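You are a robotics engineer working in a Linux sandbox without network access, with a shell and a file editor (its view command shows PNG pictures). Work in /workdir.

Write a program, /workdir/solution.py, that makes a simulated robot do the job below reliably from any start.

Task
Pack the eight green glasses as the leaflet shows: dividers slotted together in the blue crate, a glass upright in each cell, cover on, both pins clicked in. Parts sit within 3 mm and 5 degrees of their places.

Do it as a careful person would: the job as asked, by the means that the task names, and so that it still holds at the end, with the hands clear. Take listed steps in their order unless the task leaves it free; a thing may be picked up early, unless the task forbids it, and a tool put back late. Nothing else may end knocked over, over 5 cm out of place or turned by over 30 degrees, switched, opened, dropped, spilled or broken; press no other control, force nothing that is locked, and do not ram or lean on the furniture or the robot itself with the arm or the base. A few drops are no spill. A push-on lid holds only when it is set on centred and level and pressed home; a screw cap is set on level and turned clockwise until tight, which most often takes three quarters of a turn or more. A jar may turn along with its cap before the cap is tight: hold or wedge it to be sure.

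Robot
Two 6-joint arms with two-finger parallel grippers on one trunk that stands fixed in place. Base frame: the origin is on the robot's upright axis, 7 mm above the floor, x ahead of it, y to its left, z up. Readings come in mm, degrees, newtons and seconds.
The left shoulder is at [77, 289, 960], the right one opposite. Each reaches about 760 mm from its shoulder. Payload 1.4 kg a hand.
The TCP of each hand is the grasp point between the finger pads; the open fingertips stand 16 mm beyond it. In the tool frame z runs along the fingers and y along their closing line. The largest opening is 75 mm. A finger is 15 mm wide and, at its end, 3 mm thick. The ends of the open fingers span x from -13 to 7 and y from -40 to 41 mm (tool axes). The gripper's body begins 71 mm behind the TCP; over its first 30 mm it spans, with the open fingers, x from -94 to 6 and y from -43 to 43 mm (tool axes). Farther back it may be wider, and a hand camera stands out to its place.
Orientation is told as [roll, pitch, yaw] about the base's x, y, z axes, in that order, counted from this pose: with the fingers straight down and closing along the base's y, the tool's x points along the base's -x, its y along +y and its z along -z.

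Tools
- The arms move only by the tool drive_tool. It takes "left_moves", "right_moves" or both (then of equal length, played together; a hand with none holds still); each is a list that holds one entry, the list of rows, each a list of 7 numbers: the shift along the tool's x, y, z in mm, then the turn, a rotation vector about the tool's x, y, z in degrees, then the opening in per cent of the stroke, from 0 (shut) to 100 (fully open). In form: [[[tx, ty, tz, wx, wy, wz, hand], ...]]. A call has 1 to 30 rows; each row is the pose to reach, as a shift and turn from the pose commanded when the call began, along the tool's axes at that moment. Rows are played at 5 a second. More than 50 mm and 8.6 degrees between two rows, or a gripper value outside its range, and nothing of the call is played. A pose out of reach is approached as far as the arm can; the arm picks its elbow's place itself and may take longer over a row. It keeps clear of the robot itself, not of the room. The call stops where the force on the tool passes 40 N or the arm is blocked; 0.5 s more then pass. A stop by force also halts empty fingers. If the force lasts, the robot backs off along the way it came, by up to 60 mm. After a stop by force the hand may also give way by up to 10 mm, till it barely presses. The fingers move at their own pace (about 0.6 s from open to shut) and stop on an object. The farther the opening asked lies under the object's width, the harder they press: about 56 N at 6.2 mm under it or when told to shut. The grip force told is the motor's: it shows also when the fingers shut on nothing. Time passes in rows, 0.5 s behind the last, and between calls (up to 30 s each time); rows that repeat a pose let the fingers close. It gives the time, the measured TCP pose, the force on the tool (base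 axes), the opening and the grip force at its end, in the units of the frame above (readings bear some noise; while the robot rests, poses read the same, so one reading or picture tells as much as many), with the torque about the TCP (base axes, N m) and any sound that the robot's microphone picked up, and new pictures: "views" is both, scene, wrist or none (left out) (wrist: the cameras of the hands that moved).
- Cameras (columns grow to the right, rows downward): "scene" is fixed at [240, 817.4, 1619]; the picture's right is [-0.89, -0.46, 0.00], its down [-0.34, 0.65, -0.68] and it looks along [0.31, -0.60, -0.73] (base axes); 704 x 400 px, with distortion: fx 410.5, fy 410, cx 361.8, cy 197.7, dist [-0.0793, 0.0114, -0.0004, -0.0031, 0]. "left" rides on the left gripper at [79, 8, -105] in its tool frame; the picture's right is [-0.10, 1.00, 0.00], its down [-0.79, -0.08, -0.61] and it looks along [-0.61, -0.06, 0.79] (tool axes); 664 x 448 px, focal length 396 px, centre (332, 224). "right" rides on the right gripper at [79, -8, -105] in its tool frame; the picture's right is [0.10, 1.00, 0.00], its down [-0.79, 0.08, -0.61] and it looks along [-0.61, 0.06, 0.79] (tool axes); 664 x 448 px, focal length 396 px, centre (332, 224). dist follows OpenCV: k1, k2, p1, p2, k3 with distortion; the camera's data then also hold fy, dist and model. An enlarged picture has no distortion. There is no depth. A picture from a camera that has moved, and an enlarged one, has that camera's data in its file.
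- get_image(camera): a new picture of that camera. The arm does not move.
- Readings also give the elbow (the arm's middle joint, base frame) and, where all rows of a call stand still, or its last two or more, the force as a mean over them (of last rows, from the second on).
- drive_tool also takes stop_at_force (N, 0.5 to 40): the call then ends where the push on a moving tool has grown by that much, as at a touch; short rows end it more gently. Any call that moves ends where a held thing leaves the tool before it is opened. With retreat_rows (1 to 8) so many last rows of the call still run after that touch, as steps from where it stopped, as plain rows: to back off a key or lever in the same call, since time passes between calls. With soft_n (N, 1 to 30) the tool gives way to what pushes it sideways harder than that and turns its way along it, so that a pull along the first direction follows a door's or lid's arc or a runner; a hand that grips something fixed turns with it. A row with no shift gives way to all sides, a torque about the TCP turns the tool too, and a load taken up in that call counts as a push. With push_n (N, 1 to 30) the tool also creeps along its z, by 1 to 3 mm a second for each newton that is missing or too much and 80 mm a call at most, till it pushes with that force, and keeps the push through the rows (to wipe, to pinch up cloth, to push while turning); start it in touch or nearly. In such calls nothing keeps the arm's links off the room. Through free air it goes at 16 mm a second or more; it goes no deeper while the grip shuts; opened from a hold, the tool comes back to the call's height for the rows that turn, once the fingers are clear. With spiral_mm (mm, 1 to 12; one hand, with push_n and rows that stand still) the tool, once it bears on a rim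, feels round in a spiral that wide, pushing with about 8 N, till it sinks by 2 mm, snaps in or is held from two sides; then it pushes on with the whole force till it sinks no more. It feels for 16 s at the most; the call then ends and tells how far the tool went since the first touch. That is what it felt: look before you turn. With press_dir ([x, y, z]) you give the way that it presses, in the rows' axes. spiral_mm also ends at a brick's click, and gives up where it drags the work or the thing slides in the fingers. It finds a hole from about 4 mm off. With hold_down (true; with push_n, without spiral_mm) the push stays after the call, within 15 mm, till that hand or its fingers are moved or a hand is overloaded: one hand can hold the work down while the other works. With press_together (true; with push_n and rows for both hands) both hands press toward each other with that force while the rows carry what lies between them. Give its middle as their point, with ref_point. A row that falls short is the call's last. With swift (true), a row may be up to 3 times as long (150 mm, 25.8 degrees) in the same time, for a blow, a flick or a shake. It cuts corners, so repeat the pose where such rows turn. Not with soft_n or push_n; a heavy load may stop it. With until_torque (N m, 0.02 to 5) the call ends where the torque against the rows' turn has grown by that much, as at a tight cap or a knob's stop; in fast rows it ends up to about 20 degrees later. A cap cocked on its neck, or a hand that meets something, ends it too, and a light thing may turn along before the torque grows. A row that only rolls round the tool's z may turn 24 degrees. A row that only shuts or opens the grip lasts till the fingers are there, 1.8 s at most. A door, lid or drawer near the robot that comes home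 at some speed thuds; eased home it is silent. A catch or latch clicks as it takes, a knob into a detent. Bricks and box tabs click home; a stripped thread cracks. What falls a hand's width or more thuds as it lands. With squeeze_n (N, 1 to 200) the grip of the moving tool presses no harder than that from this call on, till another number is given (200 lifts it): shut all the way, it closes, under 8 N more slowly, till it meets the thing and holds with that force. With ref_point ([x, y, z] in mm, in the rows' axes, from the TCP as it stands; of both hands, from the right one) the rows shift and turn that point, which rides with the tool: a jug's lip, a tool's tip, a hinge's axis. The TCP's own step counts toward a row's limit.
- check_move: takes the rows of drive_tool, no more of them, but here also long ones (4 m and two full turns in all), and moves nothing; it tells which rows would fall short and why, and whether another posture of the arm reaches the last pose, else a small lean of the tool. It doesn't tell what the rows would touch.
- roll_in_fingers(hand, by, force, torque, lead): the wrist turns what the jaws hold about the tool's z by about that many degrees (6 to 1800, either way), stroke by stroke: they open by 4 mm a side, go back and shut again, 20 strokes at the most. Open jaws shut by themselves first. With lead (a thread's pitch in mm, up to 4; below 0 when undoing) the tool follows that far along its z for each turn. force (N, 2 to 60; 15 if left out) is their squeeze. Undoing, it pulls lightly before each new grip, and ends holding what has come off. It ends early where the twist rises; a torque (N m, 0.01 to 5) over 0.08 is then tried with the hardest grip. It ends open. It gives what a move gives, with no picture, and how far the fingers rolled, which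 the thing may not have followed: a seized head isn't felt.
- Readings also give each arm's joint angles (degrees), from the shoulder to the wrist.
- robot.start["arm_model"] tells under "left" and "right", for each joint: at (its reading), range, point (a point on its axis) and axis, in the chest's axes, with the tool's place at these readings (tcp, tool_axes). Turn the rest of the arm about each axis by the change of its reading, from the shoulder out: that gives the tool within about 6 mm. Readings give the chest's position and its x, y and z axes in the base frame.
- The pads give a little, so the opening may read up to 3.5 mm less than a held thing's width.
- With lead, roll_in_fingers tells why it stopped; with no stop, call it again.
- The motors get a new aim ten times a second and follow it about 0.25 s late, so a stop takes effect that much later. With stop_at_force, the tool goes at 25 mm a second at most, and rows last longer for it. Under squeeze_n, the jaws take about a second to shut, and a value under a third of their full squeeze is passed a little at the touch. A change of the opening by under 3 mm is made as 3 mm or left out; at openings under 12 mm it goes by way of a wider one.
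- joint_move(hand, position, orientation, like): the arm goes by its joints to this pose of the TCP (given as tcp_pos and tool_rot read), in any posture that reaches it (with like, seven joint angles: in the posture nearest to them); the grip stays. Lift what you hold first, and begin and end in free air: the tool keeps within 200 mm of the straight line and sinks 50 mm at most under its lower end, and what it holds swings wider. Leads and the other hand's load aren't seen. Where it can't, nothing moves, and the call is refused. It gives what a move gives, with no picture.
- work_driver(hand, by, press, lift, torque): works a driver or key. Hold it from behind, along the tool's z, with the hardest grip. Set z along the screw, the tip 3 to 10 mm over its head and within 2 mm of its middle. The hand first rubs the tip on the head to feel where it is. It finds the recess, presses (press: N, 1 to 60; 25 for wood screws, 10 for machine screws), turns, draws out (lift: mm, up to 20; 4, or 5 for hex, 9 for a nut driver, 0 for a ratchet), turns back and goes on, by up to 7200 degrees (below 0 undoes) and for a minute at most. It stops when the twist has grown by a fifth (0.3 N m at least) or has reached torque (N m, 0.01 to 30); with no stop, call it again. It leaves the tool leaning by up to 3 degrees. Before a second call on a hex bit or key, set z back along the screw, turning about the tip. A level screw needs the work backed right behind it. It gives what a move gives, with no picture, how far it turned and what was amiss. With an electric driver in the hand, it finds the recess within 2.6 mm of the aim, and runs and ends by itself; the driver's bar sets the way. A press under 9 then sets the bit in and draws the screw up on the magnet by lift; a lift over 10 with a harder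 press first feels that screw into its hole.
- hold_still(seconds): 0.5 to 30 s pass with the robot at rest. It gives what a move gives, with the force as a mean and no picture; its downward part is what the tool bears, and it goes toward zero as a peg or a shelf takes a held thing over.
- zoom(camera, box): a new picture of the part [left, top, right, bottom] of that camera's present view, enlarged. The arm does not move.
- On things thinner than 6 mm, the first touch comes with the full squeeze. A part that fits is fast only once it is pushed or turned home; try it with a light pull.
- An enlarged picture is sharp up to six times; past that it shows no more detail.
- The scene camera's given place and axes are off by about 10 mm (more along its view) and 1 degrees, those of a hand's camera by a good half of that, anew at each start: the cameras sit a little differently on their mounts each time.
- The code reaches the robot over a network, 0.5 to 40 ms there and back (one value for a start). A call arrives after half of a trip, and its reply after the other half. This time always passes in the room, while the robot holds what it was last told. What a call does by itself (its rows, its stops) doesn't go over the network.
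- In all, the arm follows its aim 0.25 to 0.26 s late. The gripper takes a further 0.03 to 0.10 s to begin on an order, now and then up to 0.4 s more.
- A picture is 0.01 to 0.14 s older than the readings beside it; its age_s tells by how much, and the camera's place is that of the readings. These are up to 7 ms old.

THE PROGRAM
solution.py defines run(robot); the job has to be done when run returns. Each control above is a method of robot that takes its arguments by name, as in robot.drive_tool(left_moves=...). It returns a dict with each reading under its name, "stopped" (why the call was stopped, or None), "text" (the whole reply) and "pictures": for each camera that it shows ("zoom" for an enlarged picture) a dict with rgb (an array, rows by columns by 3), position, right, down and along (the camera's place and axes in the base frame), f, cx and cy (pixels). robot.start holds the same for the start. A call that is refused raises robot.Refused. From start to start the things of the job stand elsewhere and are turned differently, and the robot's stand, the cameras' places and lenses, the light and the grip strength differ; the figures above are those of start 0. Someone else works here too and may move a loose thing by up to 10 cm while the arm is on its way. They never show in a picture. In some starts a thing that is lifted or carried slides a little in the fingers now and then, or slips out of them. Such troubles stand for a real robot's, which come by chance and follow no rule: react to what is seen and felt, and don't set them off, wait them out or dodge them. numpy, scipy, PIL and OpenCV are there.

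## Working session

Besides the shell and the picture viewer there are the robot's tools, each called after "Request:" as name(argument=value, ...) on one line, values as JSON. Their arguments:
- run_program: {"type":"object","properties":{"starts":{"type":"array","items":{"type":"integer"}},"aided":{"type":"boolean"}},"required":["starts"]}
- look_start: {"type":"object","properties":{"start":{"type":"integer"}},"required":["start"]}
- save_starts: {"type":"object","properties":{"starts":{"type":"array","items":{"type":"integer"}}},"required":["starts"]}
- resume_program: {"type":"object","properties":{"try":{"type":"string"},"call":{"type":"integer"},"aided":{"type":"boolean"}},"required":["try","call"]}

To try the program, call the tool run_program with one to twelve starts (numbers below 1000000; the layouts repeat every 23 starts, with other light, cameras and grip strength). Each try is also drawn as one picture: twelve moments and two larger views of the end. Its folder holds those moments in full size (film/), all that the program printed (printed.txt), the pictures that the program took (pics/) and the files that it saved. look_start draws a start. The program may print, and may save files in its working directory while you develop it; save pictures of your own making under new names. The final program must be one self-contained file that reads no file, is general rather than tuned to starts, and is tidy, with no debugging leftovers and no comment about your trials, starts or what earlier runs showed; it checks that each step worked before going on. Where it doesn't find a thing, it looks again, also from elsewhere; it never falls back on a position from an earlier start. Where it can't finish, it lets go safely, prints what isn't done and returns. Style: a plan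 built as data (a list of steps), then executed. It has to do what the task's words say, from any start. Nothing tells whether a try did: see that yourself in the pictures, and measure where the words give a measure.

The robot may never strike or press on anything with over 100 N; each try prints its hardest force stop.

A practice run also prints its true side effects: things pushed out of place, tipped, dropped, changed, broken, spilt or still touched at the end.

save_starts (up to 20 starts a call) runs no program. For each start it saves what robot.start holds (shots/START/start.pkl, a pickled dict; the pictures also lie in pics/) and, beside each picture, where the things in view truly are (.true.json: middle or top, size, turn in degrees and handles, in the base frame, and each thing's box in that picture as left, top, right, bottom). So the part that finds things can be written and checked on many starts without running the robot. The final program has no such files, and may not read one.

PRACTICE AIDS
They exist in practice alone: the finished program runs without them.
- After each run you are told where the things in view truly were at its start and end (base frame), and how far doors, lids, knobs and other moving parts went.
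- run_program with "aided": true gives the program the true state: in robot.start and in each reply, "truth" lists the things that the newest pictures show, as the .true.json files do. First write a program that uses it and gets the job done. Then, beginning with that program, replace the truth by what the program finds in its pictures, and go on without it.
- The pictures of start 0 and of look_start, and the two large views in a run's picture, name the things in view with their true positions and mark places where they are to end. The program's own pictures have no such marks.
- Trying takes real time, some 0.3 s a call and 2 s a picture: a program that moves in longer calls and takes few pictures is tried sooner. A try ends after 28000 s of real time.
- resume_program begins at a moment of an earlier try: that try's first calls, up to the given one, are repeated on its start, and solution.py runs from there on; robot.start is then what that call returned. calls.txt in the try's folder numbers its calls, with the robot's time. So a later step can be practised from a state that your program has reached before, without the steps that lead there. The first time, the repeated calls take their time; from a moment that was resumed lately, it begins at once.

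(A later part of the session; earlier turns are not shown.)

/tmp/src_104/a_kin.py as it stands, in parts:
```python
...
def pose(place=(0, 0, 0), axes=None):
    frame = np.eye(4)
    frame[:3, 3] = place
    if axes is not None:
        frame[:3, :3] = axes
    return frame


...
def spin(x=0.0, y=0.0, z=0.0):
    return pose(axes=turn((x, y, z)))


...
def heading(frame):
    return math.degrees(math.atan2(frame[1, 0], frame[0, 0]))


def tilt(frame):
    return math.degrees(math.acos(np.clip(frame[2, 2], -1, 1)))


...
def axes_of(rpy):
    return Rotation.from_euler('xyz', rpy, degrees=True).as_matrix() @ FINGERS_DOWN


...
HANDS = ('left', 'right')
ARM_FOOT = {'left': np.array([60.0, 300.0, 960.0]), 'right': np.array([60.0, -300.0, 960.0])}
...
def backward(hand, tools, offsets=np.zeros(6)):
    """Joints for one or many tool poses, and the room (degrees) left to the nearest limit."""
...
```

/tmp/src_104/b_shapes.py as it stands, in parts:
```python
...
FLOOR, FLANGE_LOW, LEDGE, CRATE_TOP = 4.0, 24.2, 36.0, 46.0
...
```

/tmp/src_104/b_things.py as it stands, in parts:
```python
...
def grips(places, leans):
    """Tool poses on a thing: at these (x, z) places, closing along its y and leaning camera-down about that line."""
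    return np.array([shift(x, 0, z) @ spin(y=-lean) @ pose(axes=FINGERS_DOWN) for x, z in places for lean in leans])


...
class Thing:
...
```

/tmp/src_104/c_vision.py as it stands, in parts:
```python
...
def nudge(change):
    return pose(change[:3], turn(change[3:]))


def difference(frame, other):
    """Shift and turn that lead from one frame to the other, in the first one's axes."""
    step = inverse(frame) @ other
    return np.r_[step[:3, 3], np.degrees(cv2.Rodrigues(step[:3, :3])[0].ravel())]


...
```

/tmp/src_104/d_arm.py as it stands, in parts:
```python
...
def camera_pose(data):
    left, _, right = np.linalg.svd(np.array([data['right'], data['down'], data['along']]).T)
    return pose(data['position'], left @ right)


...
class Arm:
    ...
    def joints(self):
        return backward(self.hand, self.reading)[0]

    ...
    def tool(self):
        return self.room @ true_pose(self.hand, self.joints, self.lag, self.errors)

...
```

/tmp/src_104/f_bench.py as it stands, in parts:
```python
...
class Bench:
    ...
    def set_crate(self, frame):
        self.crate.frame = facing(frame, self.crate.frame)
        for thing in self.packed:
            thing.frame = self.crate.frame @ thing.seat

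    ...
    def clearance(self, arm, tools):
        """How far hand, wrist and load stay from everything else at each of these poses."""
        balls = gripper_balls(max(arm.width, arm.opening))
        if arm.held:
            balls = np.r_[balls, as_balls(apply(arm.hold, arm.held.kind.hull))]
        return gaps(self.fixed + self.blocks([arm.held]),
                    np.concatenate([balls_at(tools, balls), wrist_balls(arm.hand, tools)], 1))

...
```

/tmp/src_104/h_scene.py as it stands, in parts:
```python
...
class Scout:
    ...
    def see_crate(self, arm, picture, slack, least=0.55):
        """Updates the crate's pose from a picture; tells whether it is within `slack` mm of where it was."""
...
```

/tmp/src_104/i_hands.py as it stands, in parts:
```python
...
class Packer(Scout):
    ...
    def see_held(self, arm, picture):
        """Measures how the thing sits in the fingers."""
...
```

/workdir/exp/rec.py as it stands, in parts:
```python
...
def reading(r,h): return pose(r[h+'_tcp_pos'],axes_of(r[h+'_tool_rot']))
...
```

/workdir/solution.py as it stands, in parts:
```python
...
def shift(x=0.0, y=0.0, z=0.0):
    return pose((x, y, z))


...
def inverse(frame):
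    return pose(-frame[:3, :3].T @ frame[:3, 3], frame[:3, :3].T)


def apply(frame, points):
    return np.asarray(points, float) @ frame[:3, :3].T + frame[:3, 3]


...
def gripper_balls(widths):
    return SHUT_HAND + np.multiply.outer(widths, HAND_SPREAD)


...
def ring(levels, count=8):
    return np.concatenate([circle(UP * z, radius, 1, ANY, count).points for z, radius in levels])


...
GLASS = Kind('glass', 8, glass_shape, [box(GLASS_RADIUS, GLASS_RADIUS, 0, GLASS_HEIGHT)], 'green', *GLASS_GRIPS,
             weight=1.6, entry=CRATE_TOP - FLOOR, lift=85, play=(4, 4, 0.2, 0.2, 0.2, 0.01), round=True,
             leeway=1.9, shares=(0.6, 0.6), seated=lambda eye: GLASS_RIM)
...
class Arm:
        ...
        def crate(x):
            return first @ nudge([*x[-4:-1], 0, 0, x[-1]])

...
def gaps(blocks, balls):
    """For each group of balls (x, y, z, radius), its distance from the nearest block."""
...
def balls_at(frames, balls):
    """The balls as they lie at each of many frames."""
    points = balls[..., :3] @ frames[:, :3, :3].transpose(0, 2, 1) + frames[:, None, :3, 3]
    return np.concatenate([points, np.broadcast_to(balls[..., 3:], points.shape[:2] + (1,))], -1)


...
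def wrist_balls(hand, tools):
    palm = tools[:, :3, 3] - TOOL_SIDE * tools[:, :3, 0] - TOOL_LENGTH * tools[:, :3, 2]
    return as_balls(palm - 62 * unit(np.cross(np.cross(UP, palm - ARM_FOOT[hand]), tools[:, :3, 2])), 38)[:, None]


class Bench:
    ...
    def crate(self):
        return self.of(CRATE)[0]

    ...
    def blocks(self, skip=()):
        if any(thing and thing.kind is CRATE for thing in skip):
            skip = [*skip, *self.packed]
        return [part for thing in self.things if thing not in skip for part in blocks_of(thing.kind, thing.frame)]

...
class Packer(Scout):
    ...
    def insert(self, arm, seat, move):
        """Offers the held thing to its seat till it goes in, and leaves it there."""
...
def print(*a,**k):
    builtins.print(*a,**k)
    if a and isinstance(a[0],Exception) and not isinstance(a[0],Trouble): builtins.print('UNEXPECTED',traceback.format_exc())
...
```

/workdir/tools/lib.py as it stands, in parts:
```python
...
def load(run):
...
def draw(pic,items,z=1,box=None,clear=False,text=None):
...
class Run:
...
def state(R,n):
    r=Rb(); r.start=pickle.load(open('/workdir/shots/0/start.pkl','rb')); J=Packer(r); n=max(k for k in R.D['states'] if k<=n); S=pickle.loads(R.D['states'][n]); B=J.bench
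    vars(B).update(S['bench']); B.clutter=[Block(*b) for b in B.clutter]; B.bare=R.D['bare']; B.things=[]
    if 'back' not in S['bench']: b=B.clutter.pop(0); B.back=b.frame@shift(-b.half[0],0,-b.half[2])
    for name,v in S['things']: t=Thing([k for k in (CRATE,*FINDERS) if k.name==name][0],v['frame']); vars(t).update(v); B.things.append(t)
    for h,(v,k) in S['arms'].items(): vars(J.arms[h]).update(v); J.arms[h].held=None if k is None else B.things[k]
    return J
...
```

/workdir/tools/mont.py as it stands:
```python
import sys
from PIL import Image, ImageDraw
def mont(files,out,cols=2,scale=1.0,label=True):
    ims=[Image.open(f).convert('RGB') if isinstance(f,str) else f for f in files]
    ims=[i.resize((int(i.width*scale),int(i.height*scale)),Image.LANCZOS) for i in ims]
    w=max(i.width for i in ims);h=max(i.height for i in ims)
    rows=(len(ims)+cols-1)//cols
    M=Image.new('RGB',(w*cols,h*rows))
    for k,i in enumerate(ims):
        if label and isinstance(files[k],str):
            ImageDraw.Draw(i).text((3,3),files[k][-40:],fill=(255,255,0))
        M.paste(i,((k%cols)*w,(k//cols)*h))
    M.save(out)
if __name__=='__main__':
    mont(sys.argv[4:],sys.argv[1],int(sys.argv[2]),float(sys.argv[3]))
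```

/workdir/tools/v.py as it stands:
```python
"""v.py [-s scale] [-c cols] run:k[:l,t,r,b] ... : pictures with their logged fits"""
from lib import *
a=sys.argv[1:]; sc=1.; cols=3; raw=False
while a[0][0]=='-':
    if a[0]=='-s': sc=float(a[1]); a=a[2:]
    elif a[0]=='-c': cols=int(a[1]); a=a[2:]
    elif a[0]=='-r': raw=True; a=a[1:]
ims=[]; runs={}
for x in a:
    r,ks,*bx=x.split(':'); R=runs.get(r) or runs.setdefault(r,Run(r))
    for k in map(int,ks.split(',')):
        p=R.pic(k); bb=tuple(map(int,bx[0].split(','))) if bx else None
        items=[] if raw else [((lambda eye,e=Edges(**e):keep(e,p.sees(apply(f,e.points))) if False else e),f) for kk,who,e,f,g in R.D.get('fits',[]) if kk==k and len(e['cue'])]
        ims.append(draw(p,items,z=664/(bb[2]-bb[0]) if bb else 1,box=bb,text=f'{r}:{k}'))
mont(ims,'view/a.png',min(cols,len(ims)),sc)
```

```bash
cd /workdir && sed -n 420,445p solution.py; sed -n 290,310p runs/105_start307/out.txt | cut -c1-170; cat > /tmp/a.py <<'E'
import sys; sys.path.insert(0,'tools')
from lib import *
R=Run('runs/105_start307'); J=state(R,446); B=J.bench; a=J.arms['right']
for n in range(466,477):
    name,kw,r=R.D['calls'][n-1]
    if 'right_tcp_pos' in r: print(n,name,r['right_tcp_pos'],r['right_tool_rot'],r['right_ft_force'],r['right_wrist_torque'],r['right_joint angles'],np.round(kw['right_moves'][0][-1],1) if 'right_moves' in kw else '')
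d=R.P[150]; print(d['n'])
for dz in (0,-20,-32,-46):
    T=shift(z=dz)@d['tool']; print('height',(inverse(B.crate.frame)@T@d['hold'])[:3,3])
    balls=np.concatenate([balls_at(T[None],gripper_balls(48)),wrist_balls('right',T[None])],1)[0]
    g=gaps(B.blocks()+B.fixed,balls[:,None]); o=np.argsort(g)[:5]
    print([(round(g[k],1),apply(inverse(T),balls[k,:3]).round().tolist(),balls[k,3]) for k in o])
    if dz==-32:
        for t in B.packed:
            if t.kind is GLASS:
                rim=apply(inverse(T)@t.frame,ring([(66,24.5)],12)); print(t.seat[:2,3],rim.mean(0), rim.min(0),rim.max(0))
E
python3 /tmp/a.py; python3 tools/v.py -c 2 runs/105_start307:149,150
```

```text
    return hulls + [corners((-20, width / 2 - 36, -80), (12.6, width / 2 + 19, -67.5)),
                    corners((-20, -35, -85), (13.4, 44, -77))]


def hand_balls():
    """The shut hand as balls (x, y, z, radius) in the tool frame, and how each moves as the hand opens."""
    balls, spread = [], []
    for z in (15, 10, 4, -4, -12, -22, -35, -50, -65):
        front, thick = (np.interp(-z, -FINGER_FRONT[1:, 2], FINGER_FRONT[1:, k]) for k in (0, 1))
        back = np.interp(-z, -FINGER_BACK[1:, 2], FINGER_BACK[1:, 0])
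        for x, y, sign in itertools.product((front, (2 * front + back) / 3, back), (0, thick), (1, -1)):
            balls.append((x, sign * y, z, 0))
            spread.append((0, sign / 2, 0, 0))
    return np.r_[balls, HAND_BODY], np.r_[spread, 0 * HAND_BODY]


HAND_BODY = np.array([(-88, y, -70, 17) for y in (-28, 0, 28)] + [(x, y, -82, 15) for x in (-42, 0) for y in (-32, 0, 32)]
                     + [(92, 0, -120, 26), (50, 0, -135, 15), (-44, 0, -125, 32), (-44, 0, -166, 36)], float)
SHUT_HAND, HAND_SPREAD = hand_balls()


def gripper_balls(widths):
    return SHUT_HAND + np.multiply.outer(widths, HAND_SPREAD)


# ---------------------------------------------------------------- kinds of things
[443 652s p142] CARRY glass 2 call 443 cpu 52
[446 662s p143] ROUTE call 446 cpu 52
[446 662s p143] TAKE right glass [ 572.7 -116.8  780.7] tilt 0 lean 25 cost 1.7 grip 16
[448 667s p144]   fit see_thing 0.92 57 [-2.9 -4.  -1.6 -0.2  0.  -0. ]
[452 670s p145]   fit see_thing 0.73 57 [ 0.7  0.4 -0.8 -0.4 -0.  -0. ]
[454 674s p145] take -> width 47.8 lag [ 0.1  0.2 -0.   0.1 -0.1  0. ]
[456 677s p146]   fit see_held 0.41 24 [ 1.3  0.1 -1.7  0.6  0.3 -0.3]
[456 677s p146] see_held -> width 47.8 true-est [ -1.   -4.3 -14.9] yaw -2.1 tilt 1/1.2
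[458 681s p147]   fit see_held 0.33 19 [ 0.7 -0.  -0.5  0.4  0.8 -0.2]
[458 681s p147] see_held -> width 47.8 true-est [ -0.8  -1.7 -14. ] yaw -1.8 tilt 1/0.6
[458 681s p147]   fit see_crate 0.95 159 [ 1.4  1.7 -0.4 -0.  -0.2 -0.2]
[462 686s p148]   fit see_held 0.33 19 [ 0.5  0.1 -0.7  0.4  1.3 -0.3]
[462 686s p148] see_held -> width 47.8 true-est [ -0.4   0.6 -14.5] yaw -1.9 tilt 1/0.5
[462 686s p148]   fit see_crate 0.95 189 [ 0.3  0.3 -0.4  0.  -0.   0. ]
[466 688s p149]   fit see_held 0.29 17 [-0.5  0.3  0.2 -0.6 -1.   0.1]
[466 688s p149] see_held -> width 47.8 true-est [  0.1  -0.1 -14.3] yaw -2.1 tilt 1/0.4
[466 688s p149]   fit see_crate 0.95 193 [-0.1  0.2 -0.3 -0.  -0.   0.1]
[469 692s p150]   fit see_held 0.36 21 [ 0.2  0.  -1.3  0.3  1.8 -0.2]
[469 692s p150] see_held -> width 47.8 true-est [ -0.6   1.  -14.9] yaw -2.0 tilt 1/0.7
[469 692s p150]   fit see_crate 0.90 160 [ 0.1 -0.3 -0.  -0.   0.1 -0. ]
[476 701s p150] offer -> False (0, 0, 0) 14.3
467 drive_tool [333.4, 201.9, 842.5] [4.7, -28.0, 42.4] [-1.9, -4.3, -0.6] [0.02, 0.02, 0.01] [61.4, 58.1, 0.0, 51.2, 42.6, 94.3, 16.7] [11.7  4.  18.8 -0.4  0.5 -0.   0. ]
468 drive_tool [333.9, 202.7, 826.8] [4.6, -28.1, 42.4] [-1.1, -4.5, -1.0] [0.02, -0.03, 0.04] [61.4, 59.1, 0.0, 53.1, 39.7, 94.4, 16.7] [ 8.  -2.2 16.   0.4 -0.1 -0.1  0. ]
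470 drive_tool [335.3, 203.8, 826.3] [4.8, -28.6, 42.3] [0.8, 2.2, 3.8] [-0.1, 0.13, 0.0] [61.4, 59.0, 0.0, 53.5, 38.8, 94.4, 16.7] [ 3.8 -0.5  8.4 -0.3  0.   0.3  0. ]
471 drive_tool [335.0, 203.8, 826.0] [5.0, -28.9, 42.2] [-1.7, -4.7, 2.5] [-0.04, 0.06, 0.04] [61.4, 58.6, 0.0, 54.4, 38.1, 94.4, 16.8] [ 2.   0.4  0.4 -0.   0.  -0.1  0. ]
472 drive_tool [335.2, 204.8, 826.1] [5.1, -29.3, 42.2] [-2.9, -5.0, 2.2] [-0.1, -0.02, 0.0] [61.4, 58.3, 0.0, 55.1, 37.2, 94.4, 16.7] [ 1.7 -0.6  0.5  0.1 -0.  -0.   0. ]
473 drive_tool [334.7, 205.1, 826.0] [5.1, -29.7, 42.1] [-0.1, -1.8, 5.0] [-0.14, -0.04, 0.0] [61.5, 57.9, 0.0, 55.9, 36.4, 94.7, 16.9] [ 2.2  0.5  0.3 -0.1  0.  -0.1  0. ]
474 drive_tool [335.0, 204.8, 826.2] [5.3, -30.2, 41.9] [-1.0, -2.4, 3.8] [-0.1, -0.07, 0.01] [61.5, 57.2, 0.0, 57.4, 35.1, 94.6, 16.9] [ 1.7 -1.2  0.4 -0.1  0.   0.1  0. ]
475 drive_tool [334.6, 205.0, 826.1] [5.3, -30.3, 42.1] [1.2, 3.5, 5.0] [-0.26, -0.02, -0.02] [61.6, 57.1, 0.0, 57.7, 34.8, 94.6, 16.8] [ 3.7  0.4  0.   0.   0.3 -0.2  0. ]
476 drive_tool [333.5, 205.2, 825.9] [5.4, -30.7, 42.0] [-2.1, -4.9, 3.3] [-0.14, 0.01, 0.01] [61.7, 56.6, 0.0, 58.9, 33.8, 94.8, 16.9] [ 2.   0.5  0.3 -0.  -0.   0.1  0. ]
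469
height [-32.49 -26.06  17.61]
[(np.float64(10.4), [-11.0, -27.0, 10.0], np.float64(0.0)), (np.float64(11.3), [-11.0, -24.0, 10.0], np.float64(0.0)), (np.float64(12.3), [-5.0, -27.0, 15.0], np.float64(0.0)), (np.float64(12.8), [-11.0, 27.0, 10.0], np.float64(0.0)), (np.float64(13.2), [-5.0, -24.0, 15.0], np.float64(0.0))]
height [-32.42 -26.1   -2.39]
[(np.float64(4.3), [-5.0, -27.0, 15.0], np.float64(0.0)), (np.float64(5.5), [-5.0, -24.0, 15.0], np.float64(0.0)), (np.float64(5.7), [-22.0, -29.0, -4.0], np.float64(0.0)), (np.float64(6.3), [-5.0, 27.0, 15.0], np.float64(0.0)), (np.float64(6.4), [8.0, -32.0, -22.0], np.float64(0.0))]
height [-32.38 -26.13 -14.39]
[(np.float64(-0.9), [-11.0, -27.0, 10.0], np.float64(0.0)), (np.float64(1.3), [-11.0, -24.0, 10.0], np.float64(0.0)), (np.float64(1.9), [-5.0, -27.0, 15.0], np.float64(0.0)), (np.float64(2.4), [-11.0, 27.0, 10.0], np.float64(0.0)), (np.float64(3.1), [8.0, -32.0, -22.0], np.float64(0.0))]
[ 96. -30.] [ 63.3  -95.99 -55.89] [  41.98 -119.67  -66.19] [ 84.62 -72.31 -45.59]
[ 32. -30.] [ 26.36 -46.88 -38.01] [  5.04 -70.56 -48.31] [ 47.68 -23.2  -27.71]
[-32.  30.] [-52.04 -36.23  -0.11] [-74.02 -60.64 -10.73] [-30.06 -11.82  10.51]
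[96. 30.] [  21.83 -134.46  -35.87] [   0.51 -158.14  -46.17] [  43.15 -110.78  -25.57]
[-96.  30.] [-88.97  12.88  17.77] [-110.29  -10.8     7.47] [-67.65  36.56  28.07]
[-96. -30.] [-47.5   51.35  -2.25] [-69.48  26.94 -12.87] [-25.52  75.76   8.37]
height [-32.33 -26.16 -28.39]
[(np.float64(-4.8), [9.0, -36.0, -35.0], np.float64(0.0)), (np.float64(-0.9), [7.0, -30.0, -12.0], np.float64(0.0)), (np.float64(-0.9), [-11.0, -27.0, 10.0], np.float64(0.0)), (np.float64(-0.5), [-16.0, -28.0, 4.0], np.float64(0.0)), (np.float64(0.1), [-16.0, -24.0, 4.0], np.float64(0.0))]
```

View /workdir/runs/105_start307/film.png

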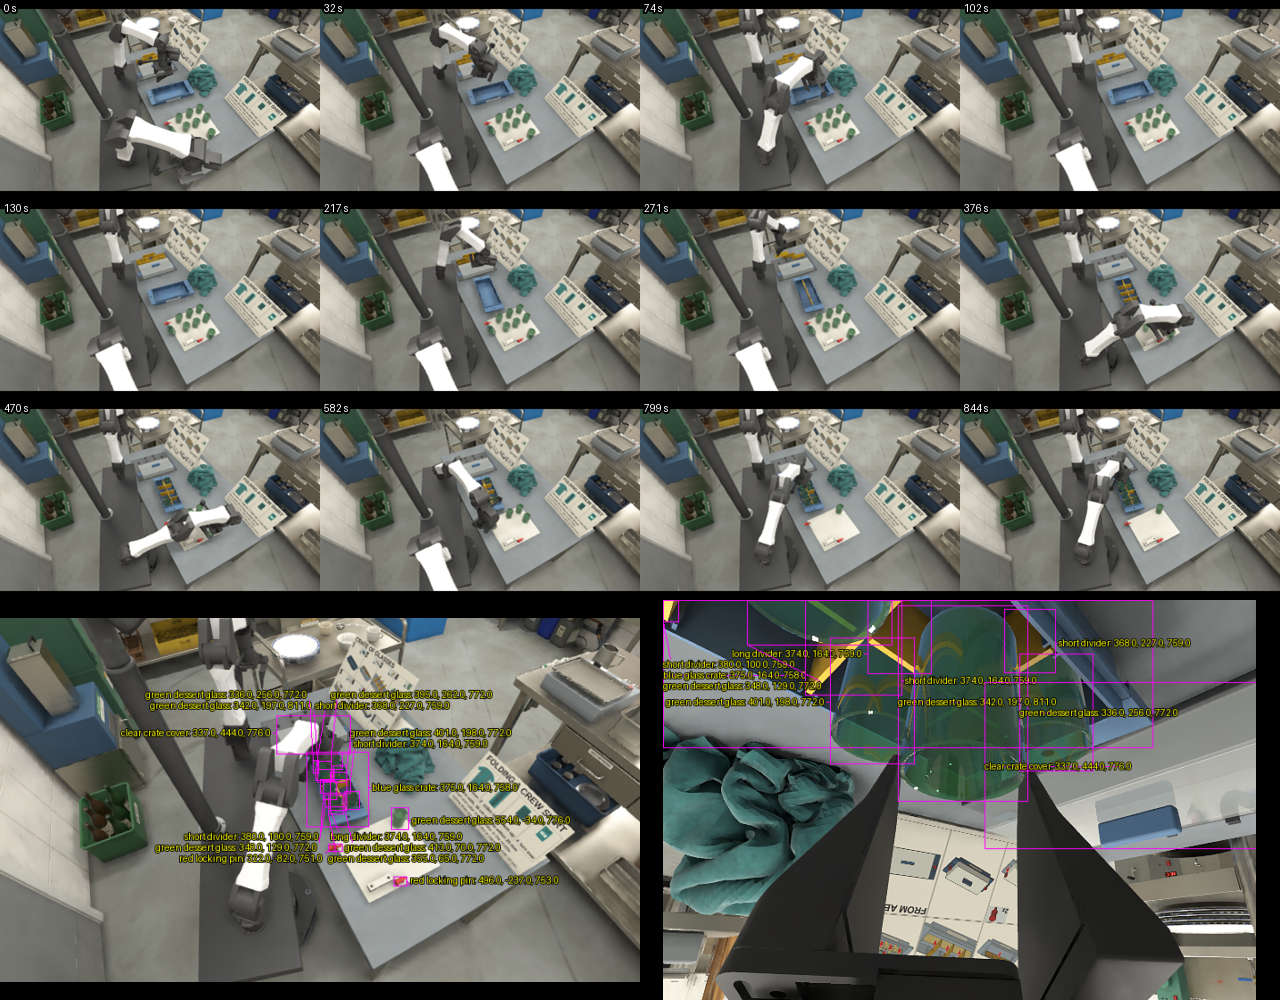

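```bash
cd /workdir && python3 tools/v.py -c 3 -s 0.8 runs/105_start307:144,145,146,147,114,115; cat > /tmp/a.py <<'E'
import sys; sys.path.insert(0,'tools')
from lib import *
R=Run('runs/105_start307')
for n in list(range(449,458))+list(range(343,352)):
    name,kw,r=R.D['calls'][n-1]
    if 'right_tcp_pos' in r: print(n,name,r['right_tcp_pos'],r['right_gripper_width'],r['right_gripper_force'],r['right_ft_force'])
for k in (144,145,146,147,114,115):
    d=R.P[k]; print(k,d['n'],d['tool'][:3,3],[ (t['centre'],t['tilt']) for t in d['truth'] if 'dessert' in t['name'] and np.linalg.norm(np.array(t['centre'])-d['tool'][:3,3])<70])
E
python3 /tmp/a.py; grep "see_held" runs/105_start307/out.txt | sed -n '30,150p' | paste - - | awk '{print $3,$6,$7,$0}' | sed 's/\[[0-9]* [0-9]*s p[0-9]*\].*true-est//' | cut -c1-70
```

```text
449 drive_tool [571.6, -109.6, 853.0] 62.1 0.1 [2.0, 0.1, 0.2]
450 drive_tool [570.8, -109.3, 838.7] 62.1 0.1 [-0.1, -0.1, 0.1]
451 drive_tool [572.0, -108.1, 810.6] 62.1 0.1 [1.5, -0.8, 1.3]
453 drive_tool [571.2, -107.8, 808.7] 48.3 6.0 [-2.4, -1.1, 0.4]
454 drive_tool [571.3, -107.4, 808.8] 47.8 51.9 [1.3, 0.7, 0.7]
455 drive_tool [575.1, -109.8, 900.1] 47.8 55.7 [-3.0, -0.7, -2.3]
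457 drive_tool [299.9, 199.5, 905.9] 47.8 56.2 [-0.8, -3.4, -2.0]
343 drive_tool [560.9, -222.8, 853.0] 62.1 0.1 [2.9, 0.1, 0.1]
344 drive_tool [561.8, -220.7, 839.8] 62.1 0.2 [6.8, 0.3, 0.0]
345 drive_tool [560.5, -222.7, 807.5] 62.1 0.0 [-9.0, -1.8, 0.8]
347 drive_tool [560.2, -220.7, 807.3] 48.1 6.2 [0.1, -0.1, -0.5]
348 drive_tool [560.2, -220.7, 807.2] 47.5 53.3 [1.0, -0.1, 1.1]
349 drive_tool [563.0, -223.6, 896.1] 47.5 53.0 [-0.9, -0.3, -2.3]
351 drive_tool [379.5, -20.4, 930.3] 47.5 52.5 [1.9, 1.4, 0.2]
144 448 [ 569.69 -120.79  860.53] []
145 452 [ 566.6  -121.4   806.95] [([574.0, -111.0, 776.0], 0)]
146 456 [ 568.67 -119.89  895.5 ] [([577.0, -110.0, 851.0], 1)]
147 458 [304.37 183.58 895.22] [([309.0, 191.0, 851.0], 1)]
114 346 [ 552.34 -231.79  805.9 ] [([563.0, -221.0, 776.0], 0)]
115 350 [ 554.52 -231.69  894.05] [([565.0, -222.0, 864.0], 1)]
p70] width 2.2  [ 0.7 -0.5  0.7] yaw -1.0 tilt 0/0.2	[213 345s p75]   
p75] width 2.2  [ 2.4  1.  -3. ] yaw -0.6 tilt 0/1.0	[215 350s p76]   
p76] width 2.2  [ 0.4 -0.6  1.4] yaw -0.1 tilt 1/0.9	[219 353s p77]   
p77] width 2.2  [0.2 0.5 0.1] yaw -1.1 tilt 0/0.2	[221 354s p78]   fit
p78] width 2.2  [0.1 0.8 0.6] yaw -0.9 tilt 0/0.3	[245 391s p84]   fit
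p84] width 47.2  [-0.6 -5.4  0.1] yaw 30.5 tilt 0/1.1	[247 394s p85]  
p85] width 47.2  [ 1.5 -1.9  0.5] yaw 30.2 tilt 0/1.0	[251 398s p86]  
p86] width 47.2  [-1.  -0.9 -0.5] yaw 31.0 tilt 0/0.4	[253 399s p87]  
p87] width 47.2  [ 0.6 -0.3  0. ] yaw 30.9 tilt 0/0.3	[256 402s p88]  
p88] width 47.2  [ 0.6 -0.7 -0.8] yaw 30.2 tilt 0/0.4	[261 406s p89]  
p89] width 47.2  [ 0.5 -0.3 -0. ] yaw 30.9 tilt 0/0.7	[266 409s p90]  
p90] width 47.2  [ 0.7 -0.9 -0.1] yaw 30.1 tilt 0/0.1	[284 442s p95]  
p95] width 45.9  [-0.4 -3.2 -1.1] yaw -31.9 tilt 0/1.0	[286 445s p96] 
p96] width 45.9  [ 0.8 -2.1 -1. ] yaw -32.4 tilt 1/0.2	[290 451s p97] 
p97] width 45.9  [ 1.6  0.9 -0.3] yaw -31.9 tilt 1/0.2	[292 452s p98] 
p98] width 45.9  [-0.1  0.  -0.2] yaw -32.0 tilt 1/0.2	[295 455s p99] 
p99] width 45.9  [1.2 0.  0.1] yaw -32.0 tilt 1/0.3	[298 456s p100]   
p100] width 45.9  [-0.3  0.4 -0.1] yaw -31.8 tilt 1/0.5	[316 485s p105
p105] width 47.0  [-1.  -4.7  2.6] yaw -7.7 tilt 0/1.1	[318 488s p106]
p106] width 47.0  [ 0.1 -2.8  1.4] yaw -7.9 tilt 0/0.6	[322 494s p107]
p107] width 47.0  [ 0.3 -1.2 -0.1] yaw -8.0 tilt 0/0.5	[325 495s p108]
p108] width 47.0  [-0.2 -0.2 -0.5] yaw -7.8 tilt 0/0.3	[328 498s p109]
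p109] width 47.0  [ 0.6 -0.7  0.3] yaw -8.0 tilt 0/0.7	[333 502s p110]
p110] width 47.0  [-0.  0.  0.] yaw -8.0 tilt 0/0.1	[350 528s p115]   
p115] width 47.5  [-0.4 -4.2 -1.7] yaw 29.8 tilt 1/1.0	[352 531s p116]
p116] width 47.5  [-0.1 -1.8 -0.3] yaw 29.3 tilt 0/0.4	[357 537s p117]
p117] width 47.5  [-0.  -1.2  0. ] yaw 29.2 tilt 1/1.1	[360 539s p118]
p118] width 47.5  [ 0.5 -0.9 -0.7] yaw 29.0 tilt 0/0.6	[363 542s p119]
p119] width 47.5  [ 0.2 -0.4 -0.2] yaw 29.1 tilt 0/0.4	[366 544s p120]
p120] width 47.5  [ 0.8 -0.7  0.2] yaw 29.2 tilt 0/0.0	[385 582s p125]
p125] width 46.4  [-1.4  0.6 -0.8] yaw 29.3 tilt 21/19.4	[387 587s p12
p126] width 45.6  [-0.6  0.8 -1.6] yaw 33.5 tilt 1/0.9	[391 592s p127]
p127] width 45.6  [-0.6  0.9 -0.6] yaw 34.0 tilt 0/0.3	[393 592s p128]
p128] width 45.6  [-0.5  0.2 -0.7] yaw 33.9 tilt 0/0.2	[396 596s p129]
p129] width 45.6  [-0.8  0.8 -0.1] yaw 33.9 tilt 1/0.1	[400 598s p130]
p130] width 45.6  [ 0.1  1.  -0.9] yaw 34.1 tilt 1/0.2	[420 626s p136]
p136] width 45.9  [-0.7 -3.9 -2.1] yaw -37.9 tilt 0/1.4	[422 630s p137
p137] width 45.9  [-0.7 -1.4 -0.2] yaw -37.9 tilt 1/0.5	[427 636s p138
p138] width 45.9  [ 0.5 -0.7 -0.1] yaw -38.0 tilt 1/0.4	[430 638s p139
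p139] width 45.9  [ 0.3  0.6 -0.3] yaw -37.9 tilt 0/0.5	[433 641s p140
p140] width 45.9  [ 0.2 -0.3 -1.6] yaw -38.0 tilt 0/0.1	[438 645s p141
p141] width 45.9  [ 0.5 -0.6 -0.8] yaw -37.9 tilt 0/0.4	[456 677s p146
p146] width 47.8  [ -1.   -4.3 -14.9] yaw -2.1 tilt 1/1.2	[458 681s p1
p147] width 47.8  [ -0.8  -1.7 -14. ] yaw -1.8 tilt 1/0.6	[462 686s p1
p148] width 47.8  [ -0.4   0.6 -14.5] yaw -1.9 tilt 1/0.5	[466 688s p1
p149] width 47.8  [  0.1  -0.1 -14.3] yaw -2.1 tilt 1/0.4	[469 692s p1
p150] width 47.8  [ -0.6   1.  -14.9] yaw -2.0 tilt 1/0.7	[479 704s p1
p151] width 47.8  [  1.   -1.1 -14.7] yaw -1.9 tilt 3/0.3	[483 709s p1
p152] width 47.8  [  0.2  -2.2 -13.9] yaw -1.9 tilt 3/0.5	[486 712s p1
p153] width 47.8  [  1.6  -0.4 -14.6] yaw -1.9 tilt 2/1.2	[496 725s p1
p154] width 47.8  [  1.2  -0.9 -14.3] yaw -2.0 tilt 3/0.7	[503 732s p1
p155] width 47.8  [  1.4  -0.4 -14.7] yaw -2.1 tilt 3/0.8	[508 735s p1
p156] width 47.8  [  1.1  -1.1 -14.5] yaw -1.9 tilt 3/0.5	[511 739s p1
p157] width 47.8  [  0.5  -0.7 -13.5] yaw -1.9 tilt 2/0.9	[521 751s p1
p158] width 47.8  [  1.3  -0.9 -14.7] yaw -2.1 tilt 2/1.3	[524 753s p1
p159] width 47.8  [  0.5  -1.1 -14.6] yaw -2.1 tilt 3/0.4	[527 756s p1
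p160] width 47.8  [  0.7  -0.8 -14.5] yaw -2.0 tilt 2/0.9	[537 769s p1
p161] width 47.8  [  0.9  -0.9 -14.5] yaw -2.0 tilt 2/1.1	[540 771s p1
p162] width 47.8  [  1.1  -0.5 -13.4] yaw -2.1 tilt 3/0.2	[543 774s p1
p163] width 47.8  [  0.4  -1.  -14.8] yaw -1.9 tilt 2/1.1	[553 787s p1
p164] width 47.8  [  1.    0.5 -14.9] yaw -1.9 tilt 3/0.9	
```

View /workdir/view/a.png

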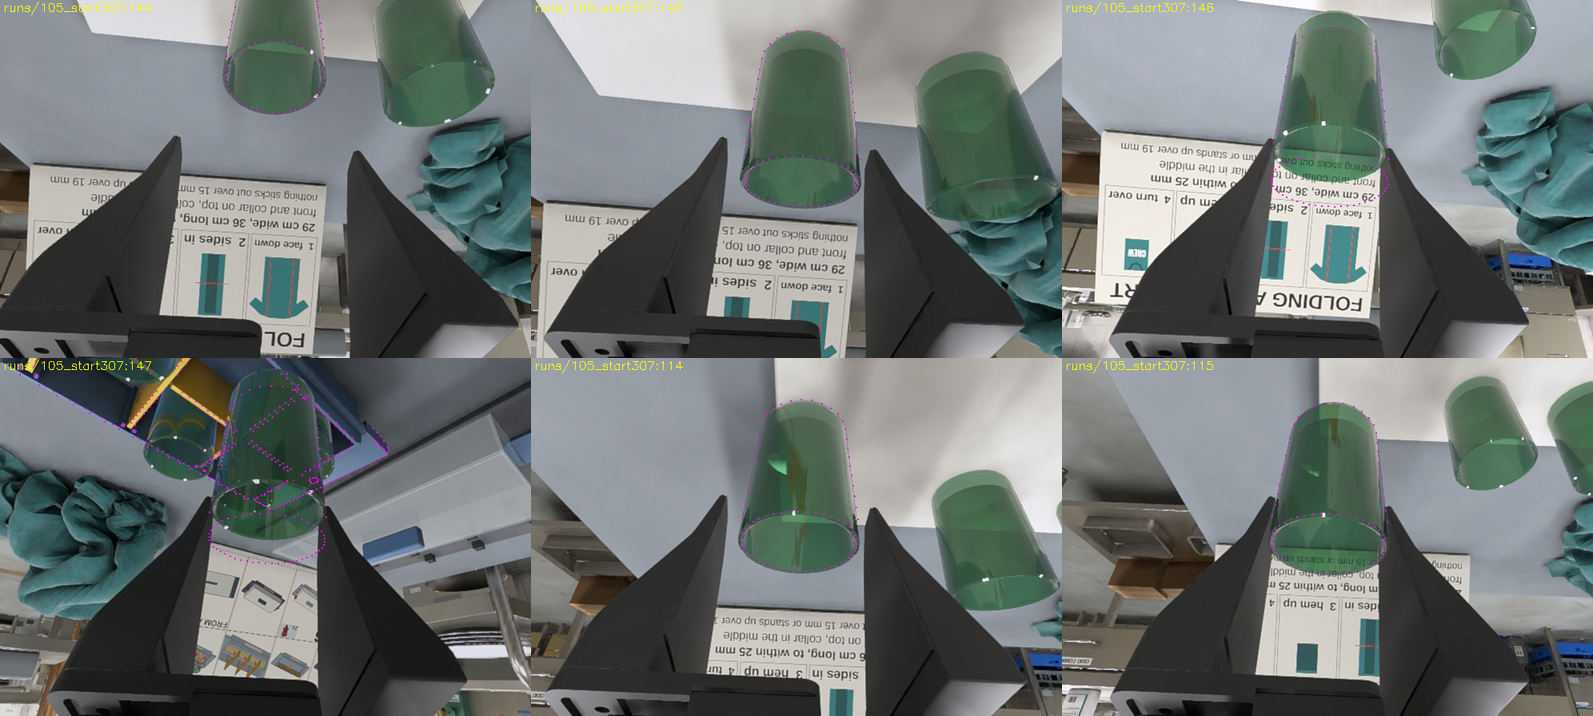

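```bash
cd /workdir && cat > tools/replay.py <<'E'
from lib import *
def setup(run,n,crate_now,crate_then,seats):
    R=Run(run); J=state(R,n); B=J.bench
    T=lambda c:shift(c[0],c[1])@spin(z=c[2]); F=B.crate.frame
    B.things=[t for t in B.things if t.kind is not GLASS]
    for s in seats: t=Thing(GLASS,np.eye(4)); t.seat=shift(*s,FLOOR); B.things.append(t)
    B.set_crate(pose(F[:3,3]+[crate_now[0]-crate_then[0],crate_now[1]-crate_then[1],0])@spin(z=heading(F)+crate_now[2]-crate_then[2]))
    return J
def picture(a,f):
    d=json.load(open(f+'.json')); d['rgb']=np.array(Image.open(f+'.png').convert('RGB'))
    class X: get_image=staticmethod(lambda camera:dict(pictures={camera:d}))
    a.robot=X; a.aim=camera_pose(d)@inverse(a.told_mount); a.bearing=backward(a.hand,a.aim)[0][0]; return a.picture()
E
cat > /tmp/a.py <<'E'
import sys; sys.path.insert(0,'tools')
from replay import *
import lib
J=setup('runs/105_start307',446,(359,163,-78),(375,164,-84),[(-96,30),(-96,-30),(96,30),(96,-30),(-32,-30),(32,-30)]); B=J.bench; a=J.arms['right']; J.busy=a
old=lib.refit; last=[]
def rf(p,shape,g,*x):
    f=old(p,shape,g,*x); print('   ',sys._getframe(1).f_code.co_name,'%.2f'%f.share,f.count,difference(g,f.frame).round(1)); last.append((shape,f.frame)); return f
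lib.refit=rf
P='runs/104_start307/pics/%d_right'; a.width=75; p=picture(a,P%630); J.see_crate(a,p,10); J.see_crate(a,p,3)
a.held=Thing(GLASS,np.eye(4)); a.grasp=a.hold=inverse(GLASS.grips[16]); a.width=47.5; ims=[]
for k in (647,649,659,669,672,677,684,688,694,699,708):
    p=picture(a,P%k); last.clear(); print(k); J.see_held(a,p); ok=J.see_crate(a,p,*((7,.55) if k in(649,659,677) else (2,.4))); print('  ',ok,(inverse(B.crate.frame)@a.tool@a.hold)[:3,3])
    if k in(649,669,672): ims.append(draw(p,last,text=str(k)))
mont(ims,'view/a.png',3,.85)
E
python3 /tmp/a.py
```

```text
    see_crate 0.91 397 [-1.3  1.3 -0.7 -0.2  0.1  0.1]
    see_crate 0.91 397 [-0. -0. -0. -0.  0.  0.]
647
    see_held 0.81 47 [-1.  -0.1  2.3 -0.1  0.6  0.1]
    see_crate 0.00 0 [0. 0. 0. 0. 0. 0.]
   False [234.53 159.13 109.75]
649
    see_held 0.76 44 [ 0.1  0.3  0.4  0.3 -0.2 -0.4]
    see_crate 0.88 360 [ 0.4 -0.5  0.5  0.4 -0.1  0.2]
   True [156.9   10.75 134.89]
659
    see_held 0.79 46 [-0.   0.1  0.1  0.1 -0.  -0.1]
    see_crate 0.89 365 [ 2.2  2.  -0.2 -0.   0.1 -0.3]
   True [155.83   9.03 135.15]
669
    see_held 0.84 49 [-0.3 -0.1 -0.3 -0.1  0.5  0.1]
    see_crate 0.80 207 [-2.3 -1.6 -0.5 -0.   0.1  0.2]
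   True [32.64 31.22 56.98]
672
    see_held 0.78 45 [ 0.3 -0.1 -0.1 -0.1 -0.4  0.1]
    see_crate 0.87 225 [ 1.   0.   0.2 -0.  -0.1 -0. ]
   True [32.41 31.59 52.34]
677
    see_held 0.65 37 [-2.3  0.3 -2.1  0.2 -0.1 -0.4]
    see_crate 0.91 372 [ 1.4  1.3 -0.3  0.  -0.  -0.1]
   True [152.89  10.75 106.64]
684
    see_held 0.82 47 [ 0.6 -0.  -0.6  0.1 -0.5 -0. ]
    see_crate 0.79 201 [-2.3 -1.7  0.1 -0.   0.1  0.1]
   True [30.59 33.67 58.88]
688
    see_held 0.82 47 [ 0.1 -0.1 -0.2 -0.1 -0.1  0.2]
    see_crate 0.85 228 [ 0.6  0.   0.3  0.  -0.2  0. ]
   True [33.73 30.11 52.93]
694
    see_held 0.81 46 [ 0.1 -0.1  0.  -0.1 -0.2  0.1]
    see_crate 0.81 217 [ 0.6  0.2  0.2 -0.   0.  -0.1]
   True [33.93 30.28 56.23]
699
    see_held 0.79 45 [ 0.  -0.1 -0.1 -0.  -0.1  0.1]
    see_crate 0.84 227 [-0.5 -0.3  0.2  0.   0.   0.1]
   True [33.16 29.17 50.59]
708
    see_held 0.77 44 [-0.1  0.   0.3 -0.   0.2 -0. ]
    see_crate 0.91 279 [-0.3 -0.1 -0.6 -0.1  0.   0.1]
   True [ 83.21 -39.49 102.16]
```

View /workdir/view/a.png

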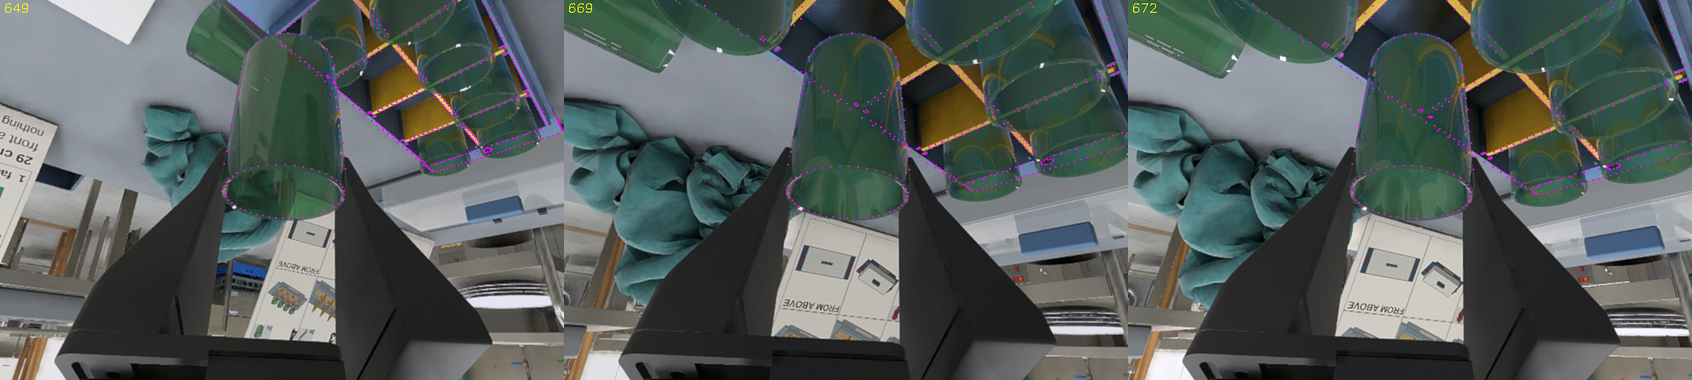

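```bash
cd /workdir && cat > /tmp/a.py <<'E'
import sys; sys.path.insert(0,'tools')
from replay import *
import lib
J=setup('runs/105_start307',446,(359,163,-78),(375,164,-84),[(-96,30),(-96,-30),(96,30),(96,-30),(-32,-30),(32,-30)]); B=J.bench; a=J.arms['right']; J.busy=a
P='runs/104_start307/pics/%d_right'; a.width=75; p=picture(a,P%630); J.see_crate(a,p,10); J.see_crate(a,p,3)
print(a.errors[5:11])
a.held=Thing(GLASS,np.eye(4)); a.grasp=a.hold=inverse(GLASS.grips[16]); a.width=47.5; ims=[]
for k in (566,571,574,579,584,589,594,602,609,617,647,649,659,669,672,677,684,688,694,699,708,724,735,756,767,776,793,810,823,843,853,861,866,873):
    p=picture(a,P%k); J.see_held(a,p); ok=J.see_crate(a,p,4); F=inverse(B.crate.frame)@a.tool@a.hold
    print(k,ok,F[:3,3].round(1),'tilt %.1f lean %.0f'%(tilt(F),180-tilt(a.tool)),a.joints.round(1),'room %.1f'%backward('right',a.reading)[1],'clear %.1f'%B.clearance(a,a.tool[None])[0],'dist %.0f'%np.linalg.norm(a.reading[:3,3]-ARM_FOOT['right']))
E
python3 /tmp/a.py
```

```text
[ 0.    0.15  0.27  2.11  2.05 -1.28]
566 True [-38.  -57.1 102.6] tilt 2.0 lean 27 [65.9 47.5 55.2 48.5  4.7 14.9] room 29.5 clear 32.8 dist 547
571 True [-34.9 -27.1  59.8] tilt 1.3 lean 25 [62.2 54.7 51.7 45.6  1.9 12.2] room 25.9 clear -4.0 dist 570
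574 True [-32.  -28.9  51.9] tilt 0.7 lean 25 [62.4 54.8 53.  44.8  2.1 12.2] room 27.3 clear -1.1 dist 569
579 True [-37.7 -54.6 102.6] tilt 1.9 lean 26 [65.1 48.5 53.3 49.9  3.1 14.7] room 27.6 clear 32.3 dist 549
584 True [-33.1 -26.7  59.5] tilt 0.6 lean 24 [62.1 56.1 49.  47.9  1.4 12.1] room 23.2 clear -3.5 dist 570
589 True [-31.3 -29.2  49.6] tilt 0.5 lean 24 [62.3 56.  51.3 46.1  1.6 12.4] room 25.5 clear -1.1 dist 569
594 True [-34.2 -27.   19.8] tilt 0.6 lean 24 [62.2 57.6 55.1 40.2  1.6 12.5] room 29.4 clear -3.6 dist 579
602 True [-32.1 -27.8   4.4] tilt 0.5 lean 24 [62.1 58.3 57.3 37.5  1.6 12.5] room 31.5 clear -0.6 dist 581
609 True [-33.3 -28.7   5.6] tilt 0.4 lean 24 [62.5 58.4 56.9 37.9  1.7 12.6] room 31.1 clear -1.6 dist 581
617 True [-31.9 -29.    4.4] tilt 0.4 lean 24 [62.5 58.2 57.4 37.6  1.6 12.5] room 31.7 clear -0.6 dist 580
647 False [234.6 161.3 108.5] tilt 3.9 lean 27 [27.7 53.3 44.7 52.2 -1.8  2.7] room 19.0 clear 49.7 dist 566
649 True [156.7  10.9 134.9] tilt 2.4 lean 27 [41.6 24.3 86.1 40.3 -6.7 -6.5] room 47.7 clear 67.5 dist 459
659 True [155.9   9.  135.3] tilt 1.4 lean 27 [41.5 24.3 86.2 40.4 -6.6 -6.4] room 47.6 clear 67.4 dist 458
669 True [31.9 31.5 56.2] tilt 0.6 lean 26 [52.6 49.9 61.8 39.  -2.3  3.4] room 36.0 clear 10.6 dist 560
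672 True [31.9 31.9 51.7] tilt 1.1 lean 27 [52.6 49.8 63.  37.7 -2.1  3.5] room 37.2 clear 6.3 dist 560
677 True [152.9  10.8 106.6] tilt 2.3 lean 28 [41.8 25.  92.8 32.  -6.5 -6.2] room 56.0 clear 39.0 dist 462
684 True [30.1 34.  58.1] tilt 0.9 lean 26 [52.7 51.3 59.5 40.4 -2.1  3.4] room 33.7 clear 12.5 dist 562
688 True [33.6 30.3 52.6] tilt 0.4 lean 25 [52.8 51.2 60.7 40.1 -1.9  3.4] room 35.0 clear 7.7 dist 559
694 True [34.1 30.1 56.4] tilt 0.6 lean 25 [52.6 50.8 60.7 40.4 -2.   3.5] room 34.9 clear 11.2 dist 558
699 True [33.2 29.2 50.6] tilt 1.0 lean 25 [52.9 50.6 62.4 38.6 -1.9  3.4] room 36.7 clear 6.8 dist 559
708 True [ 83.2 -39.5 102.2] tilt 1.5 lean 26 [53.8 26.9 90.4 33.6 -1.6  4.3] room 54.4 clear 31.5 dist 466
724 False [231.7 157.6 105.6] tilt 1.7 lean 26 [28.  53.8 45.2 52.  -2.   2.6] room 19.4 clear 50.6 dist 565
735 True [246.9 164.4  88.9] tilt 49.4 lean 25 [  41.1   54.6   57.8   55.5   20.1 -102.8] room 15.2 clear 69.3 dist 556
756 True [119.1  -8.4  96. ] tilt 5.0 lean 30 [47.9 24.1 97.2 26.1 -3.2 -0.8] room 61.9 clear 24.2 dist 465
767 True [113.8 -13.  102.2] tilt 3.2 lean 31 [48.6 22.7 98.2 24.8 -2.7 -0.7] room 63.2 clear 31.0 dist 465
776 True [118.6 -18.2  97.6] tilt 1.1 lean 30 [48.4 23.1 98.3 25.5 -3.  -0.9] room 62.5 clear 27.3 dist 462
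793 True [115.2 -15.7 102.7] tilt 2.0 lean 31 [48.5 22.9 97.8 25.3 -3.  -0.9] room 62.7 clear 32.0 dist 465
810 False [230.3 156.5 107.5] tilt 0.9 lean 31 [28.8 48.3 55.8 42.7  1.8  6.6] room 30.0 clear 58.1 dist 567
823 True [216.3 159.3 147.4] tilt 55.0 lean 25 [ 13.5  54.8  45.9  69.3 -26.8 111.8] room 6.2 clear 53.0 dist 551
843 True [ 80.  -37.5 103.7] tilt 3.2 lean 27 [54.  26.6 90.6 32.6 -1.2  4.7] room 55.4 clear 32.3 dist 469
853 True [ 80.7 -40.1 100.8] tilt 1.8 lean 26 [54.3 27.6 89.3 34.3 -0.9  4.8] room 53.7 clear 30.1 dist 469
861 True [31.7 32.4 58.5] tilt 0.1 lean 25 [52.8 52.1 57.5 42.4 -1.5  3.2] room 31.7 clear 12.6 dist 562
866 True [32.7 30.6 50.7] tilt 0.4 lean 25 [52.9 52.2 59.  41.1 -1.5  3.4] room 33.2 clear 5.7 dist 561
873 True [ 82.1 -41.7 104.1] tilt 1.7 lean 27 [54.3 26.6 91.1 32.9 -0.7  5. ] room 55.1 clear 33.5 dist 466
```

```bash
cd /workdir && cat > /tmp/a.py <<'E'
import sys; sys.path.insert(0,'tools')
from lib import *
for run in ['runs/105_start307','runs/105_start302']+sorted(glob.glob('runs/103_*'))+sorted(glob.glob('runs/100_*')):
    D=pickle.load(open(run+'/dev.pkl','rb')); aim={}; out={h:[] for h in HANDS}
    for name,kw,r in D['calls']:
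        if name=='joint_move': aim[kw['hand']]=pose(kw['position'],axes_of(kw['orientation']))
        if name=='drive_tool':
            h='left' if 'left_moves' in kw else 'right'; old=aim[h]; aim[h]=old@nudge(kw[h+'_moves'][0][-1][:6]); d=aim[h][:3,3]-old[:3,3]
            p=np.array(r[h+'_tcp_pos'])
            if d[2]<-20 and np.hypot(*d[:2])<15 and r[h+'_gripper_force']<2 and r[h+'_gripper_width']>50: out[h].append('%.0f:%.1f'%(np.hypot(*(p-ARM_FOOT[h])[:2]),p[2]-aim[h][2,3]))
    print(run[-12:],'L',*sorted(out['left'])[-2:],'R',*sorted(out['right'])[-4:])
E
python3 /tmp/a.py
```

```text
105_start307 L 529:3.3 546:4.4 R 399:3.5 468:4.3 506:2.3 547:4.1
105_start302 L R 498:3.5 515:4.3 535:-2.8 567:4.5
103_start228 L 515:4.6 584:6.4 R 397:2.1 467:3.6 474:3.0 485:4.1
103_start229 L 324:3.8 486:5.6 R 514:3.9 585:6.1 591:4.4 659:3.1
103_start230 L 353:5.4 R 545:5.0 582:5.5 590:5.1 608:5.0
103_start231 L R 453:3.8 504:3.1 525:6.3 536:3.7
103_start232 L R 458:4.2 498:4.0 528:3.8 581:4.5
103_start235 L R 451:5.0 462:6.1 474:4.2 483:5.9
103_start241 L R 586:4.1 623:5.5 700:4.0 701:3.7
103_start245 L 535:-2.5 R 509:4.3 540:-3.3 549:4.1 561:4.3
103_start246 L 473:2.8 497:3.6 R 531:5.0 583:3.7 592:2.8 605:4.9
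103_start247 L R 513:4.5 557:5.3 567:5.2 605:5.7
103_start249 L R 433:4.3 515:4.6 518:5.0 524:5.5
103_start250 L 519:5.1 R 523:3.7 593:6.0 604:6.8 611:4.2
100_start210 L 282:0.8 416:3.5 R 429:3.8 499:4.3 516:4.5 568:4.8
100_start211 L 557:4.3 590:3.4 R 482:3.1 561:3.0 562:4.1 580:4.0
100_start212 L R 452:4.8 461:4.9 473:4.0 483:5.1
100_start213 L 446:3.7 558:5.3 R 416:2.9 436:2.7 456:3.1 493:1.3
100_start214 L 362:3.1 382:2.3 R 468:1.9 539:5.0 553:4.7 588:3.7
100_start215 L 527:3.5 548:2.8 R 469:3.6 509:4.3 547:2.7 561:4.8
100_start216 L R 372:1.5 426:2.5 426:3.3 439:2.7
100_start217 L R 480:3.6 524:3.7 542:3.9 550:4.6
100_start218 L 397:3.3 R 586:4.9 625:5.8 700:5.2 701:7.4
100_start219 L 492:4.5 524:4.1 R 384:2.2 437:1.7 454:4.2 480:3.5
100_start220 L 545:5.9 552:4.5 R 562:4.4 585:3.5 587:-5.3 616:4.1
100_start221 L 543:2.2 592:5.5 R 603:3.4 603:6.6 607:4.6 614:4.2
```

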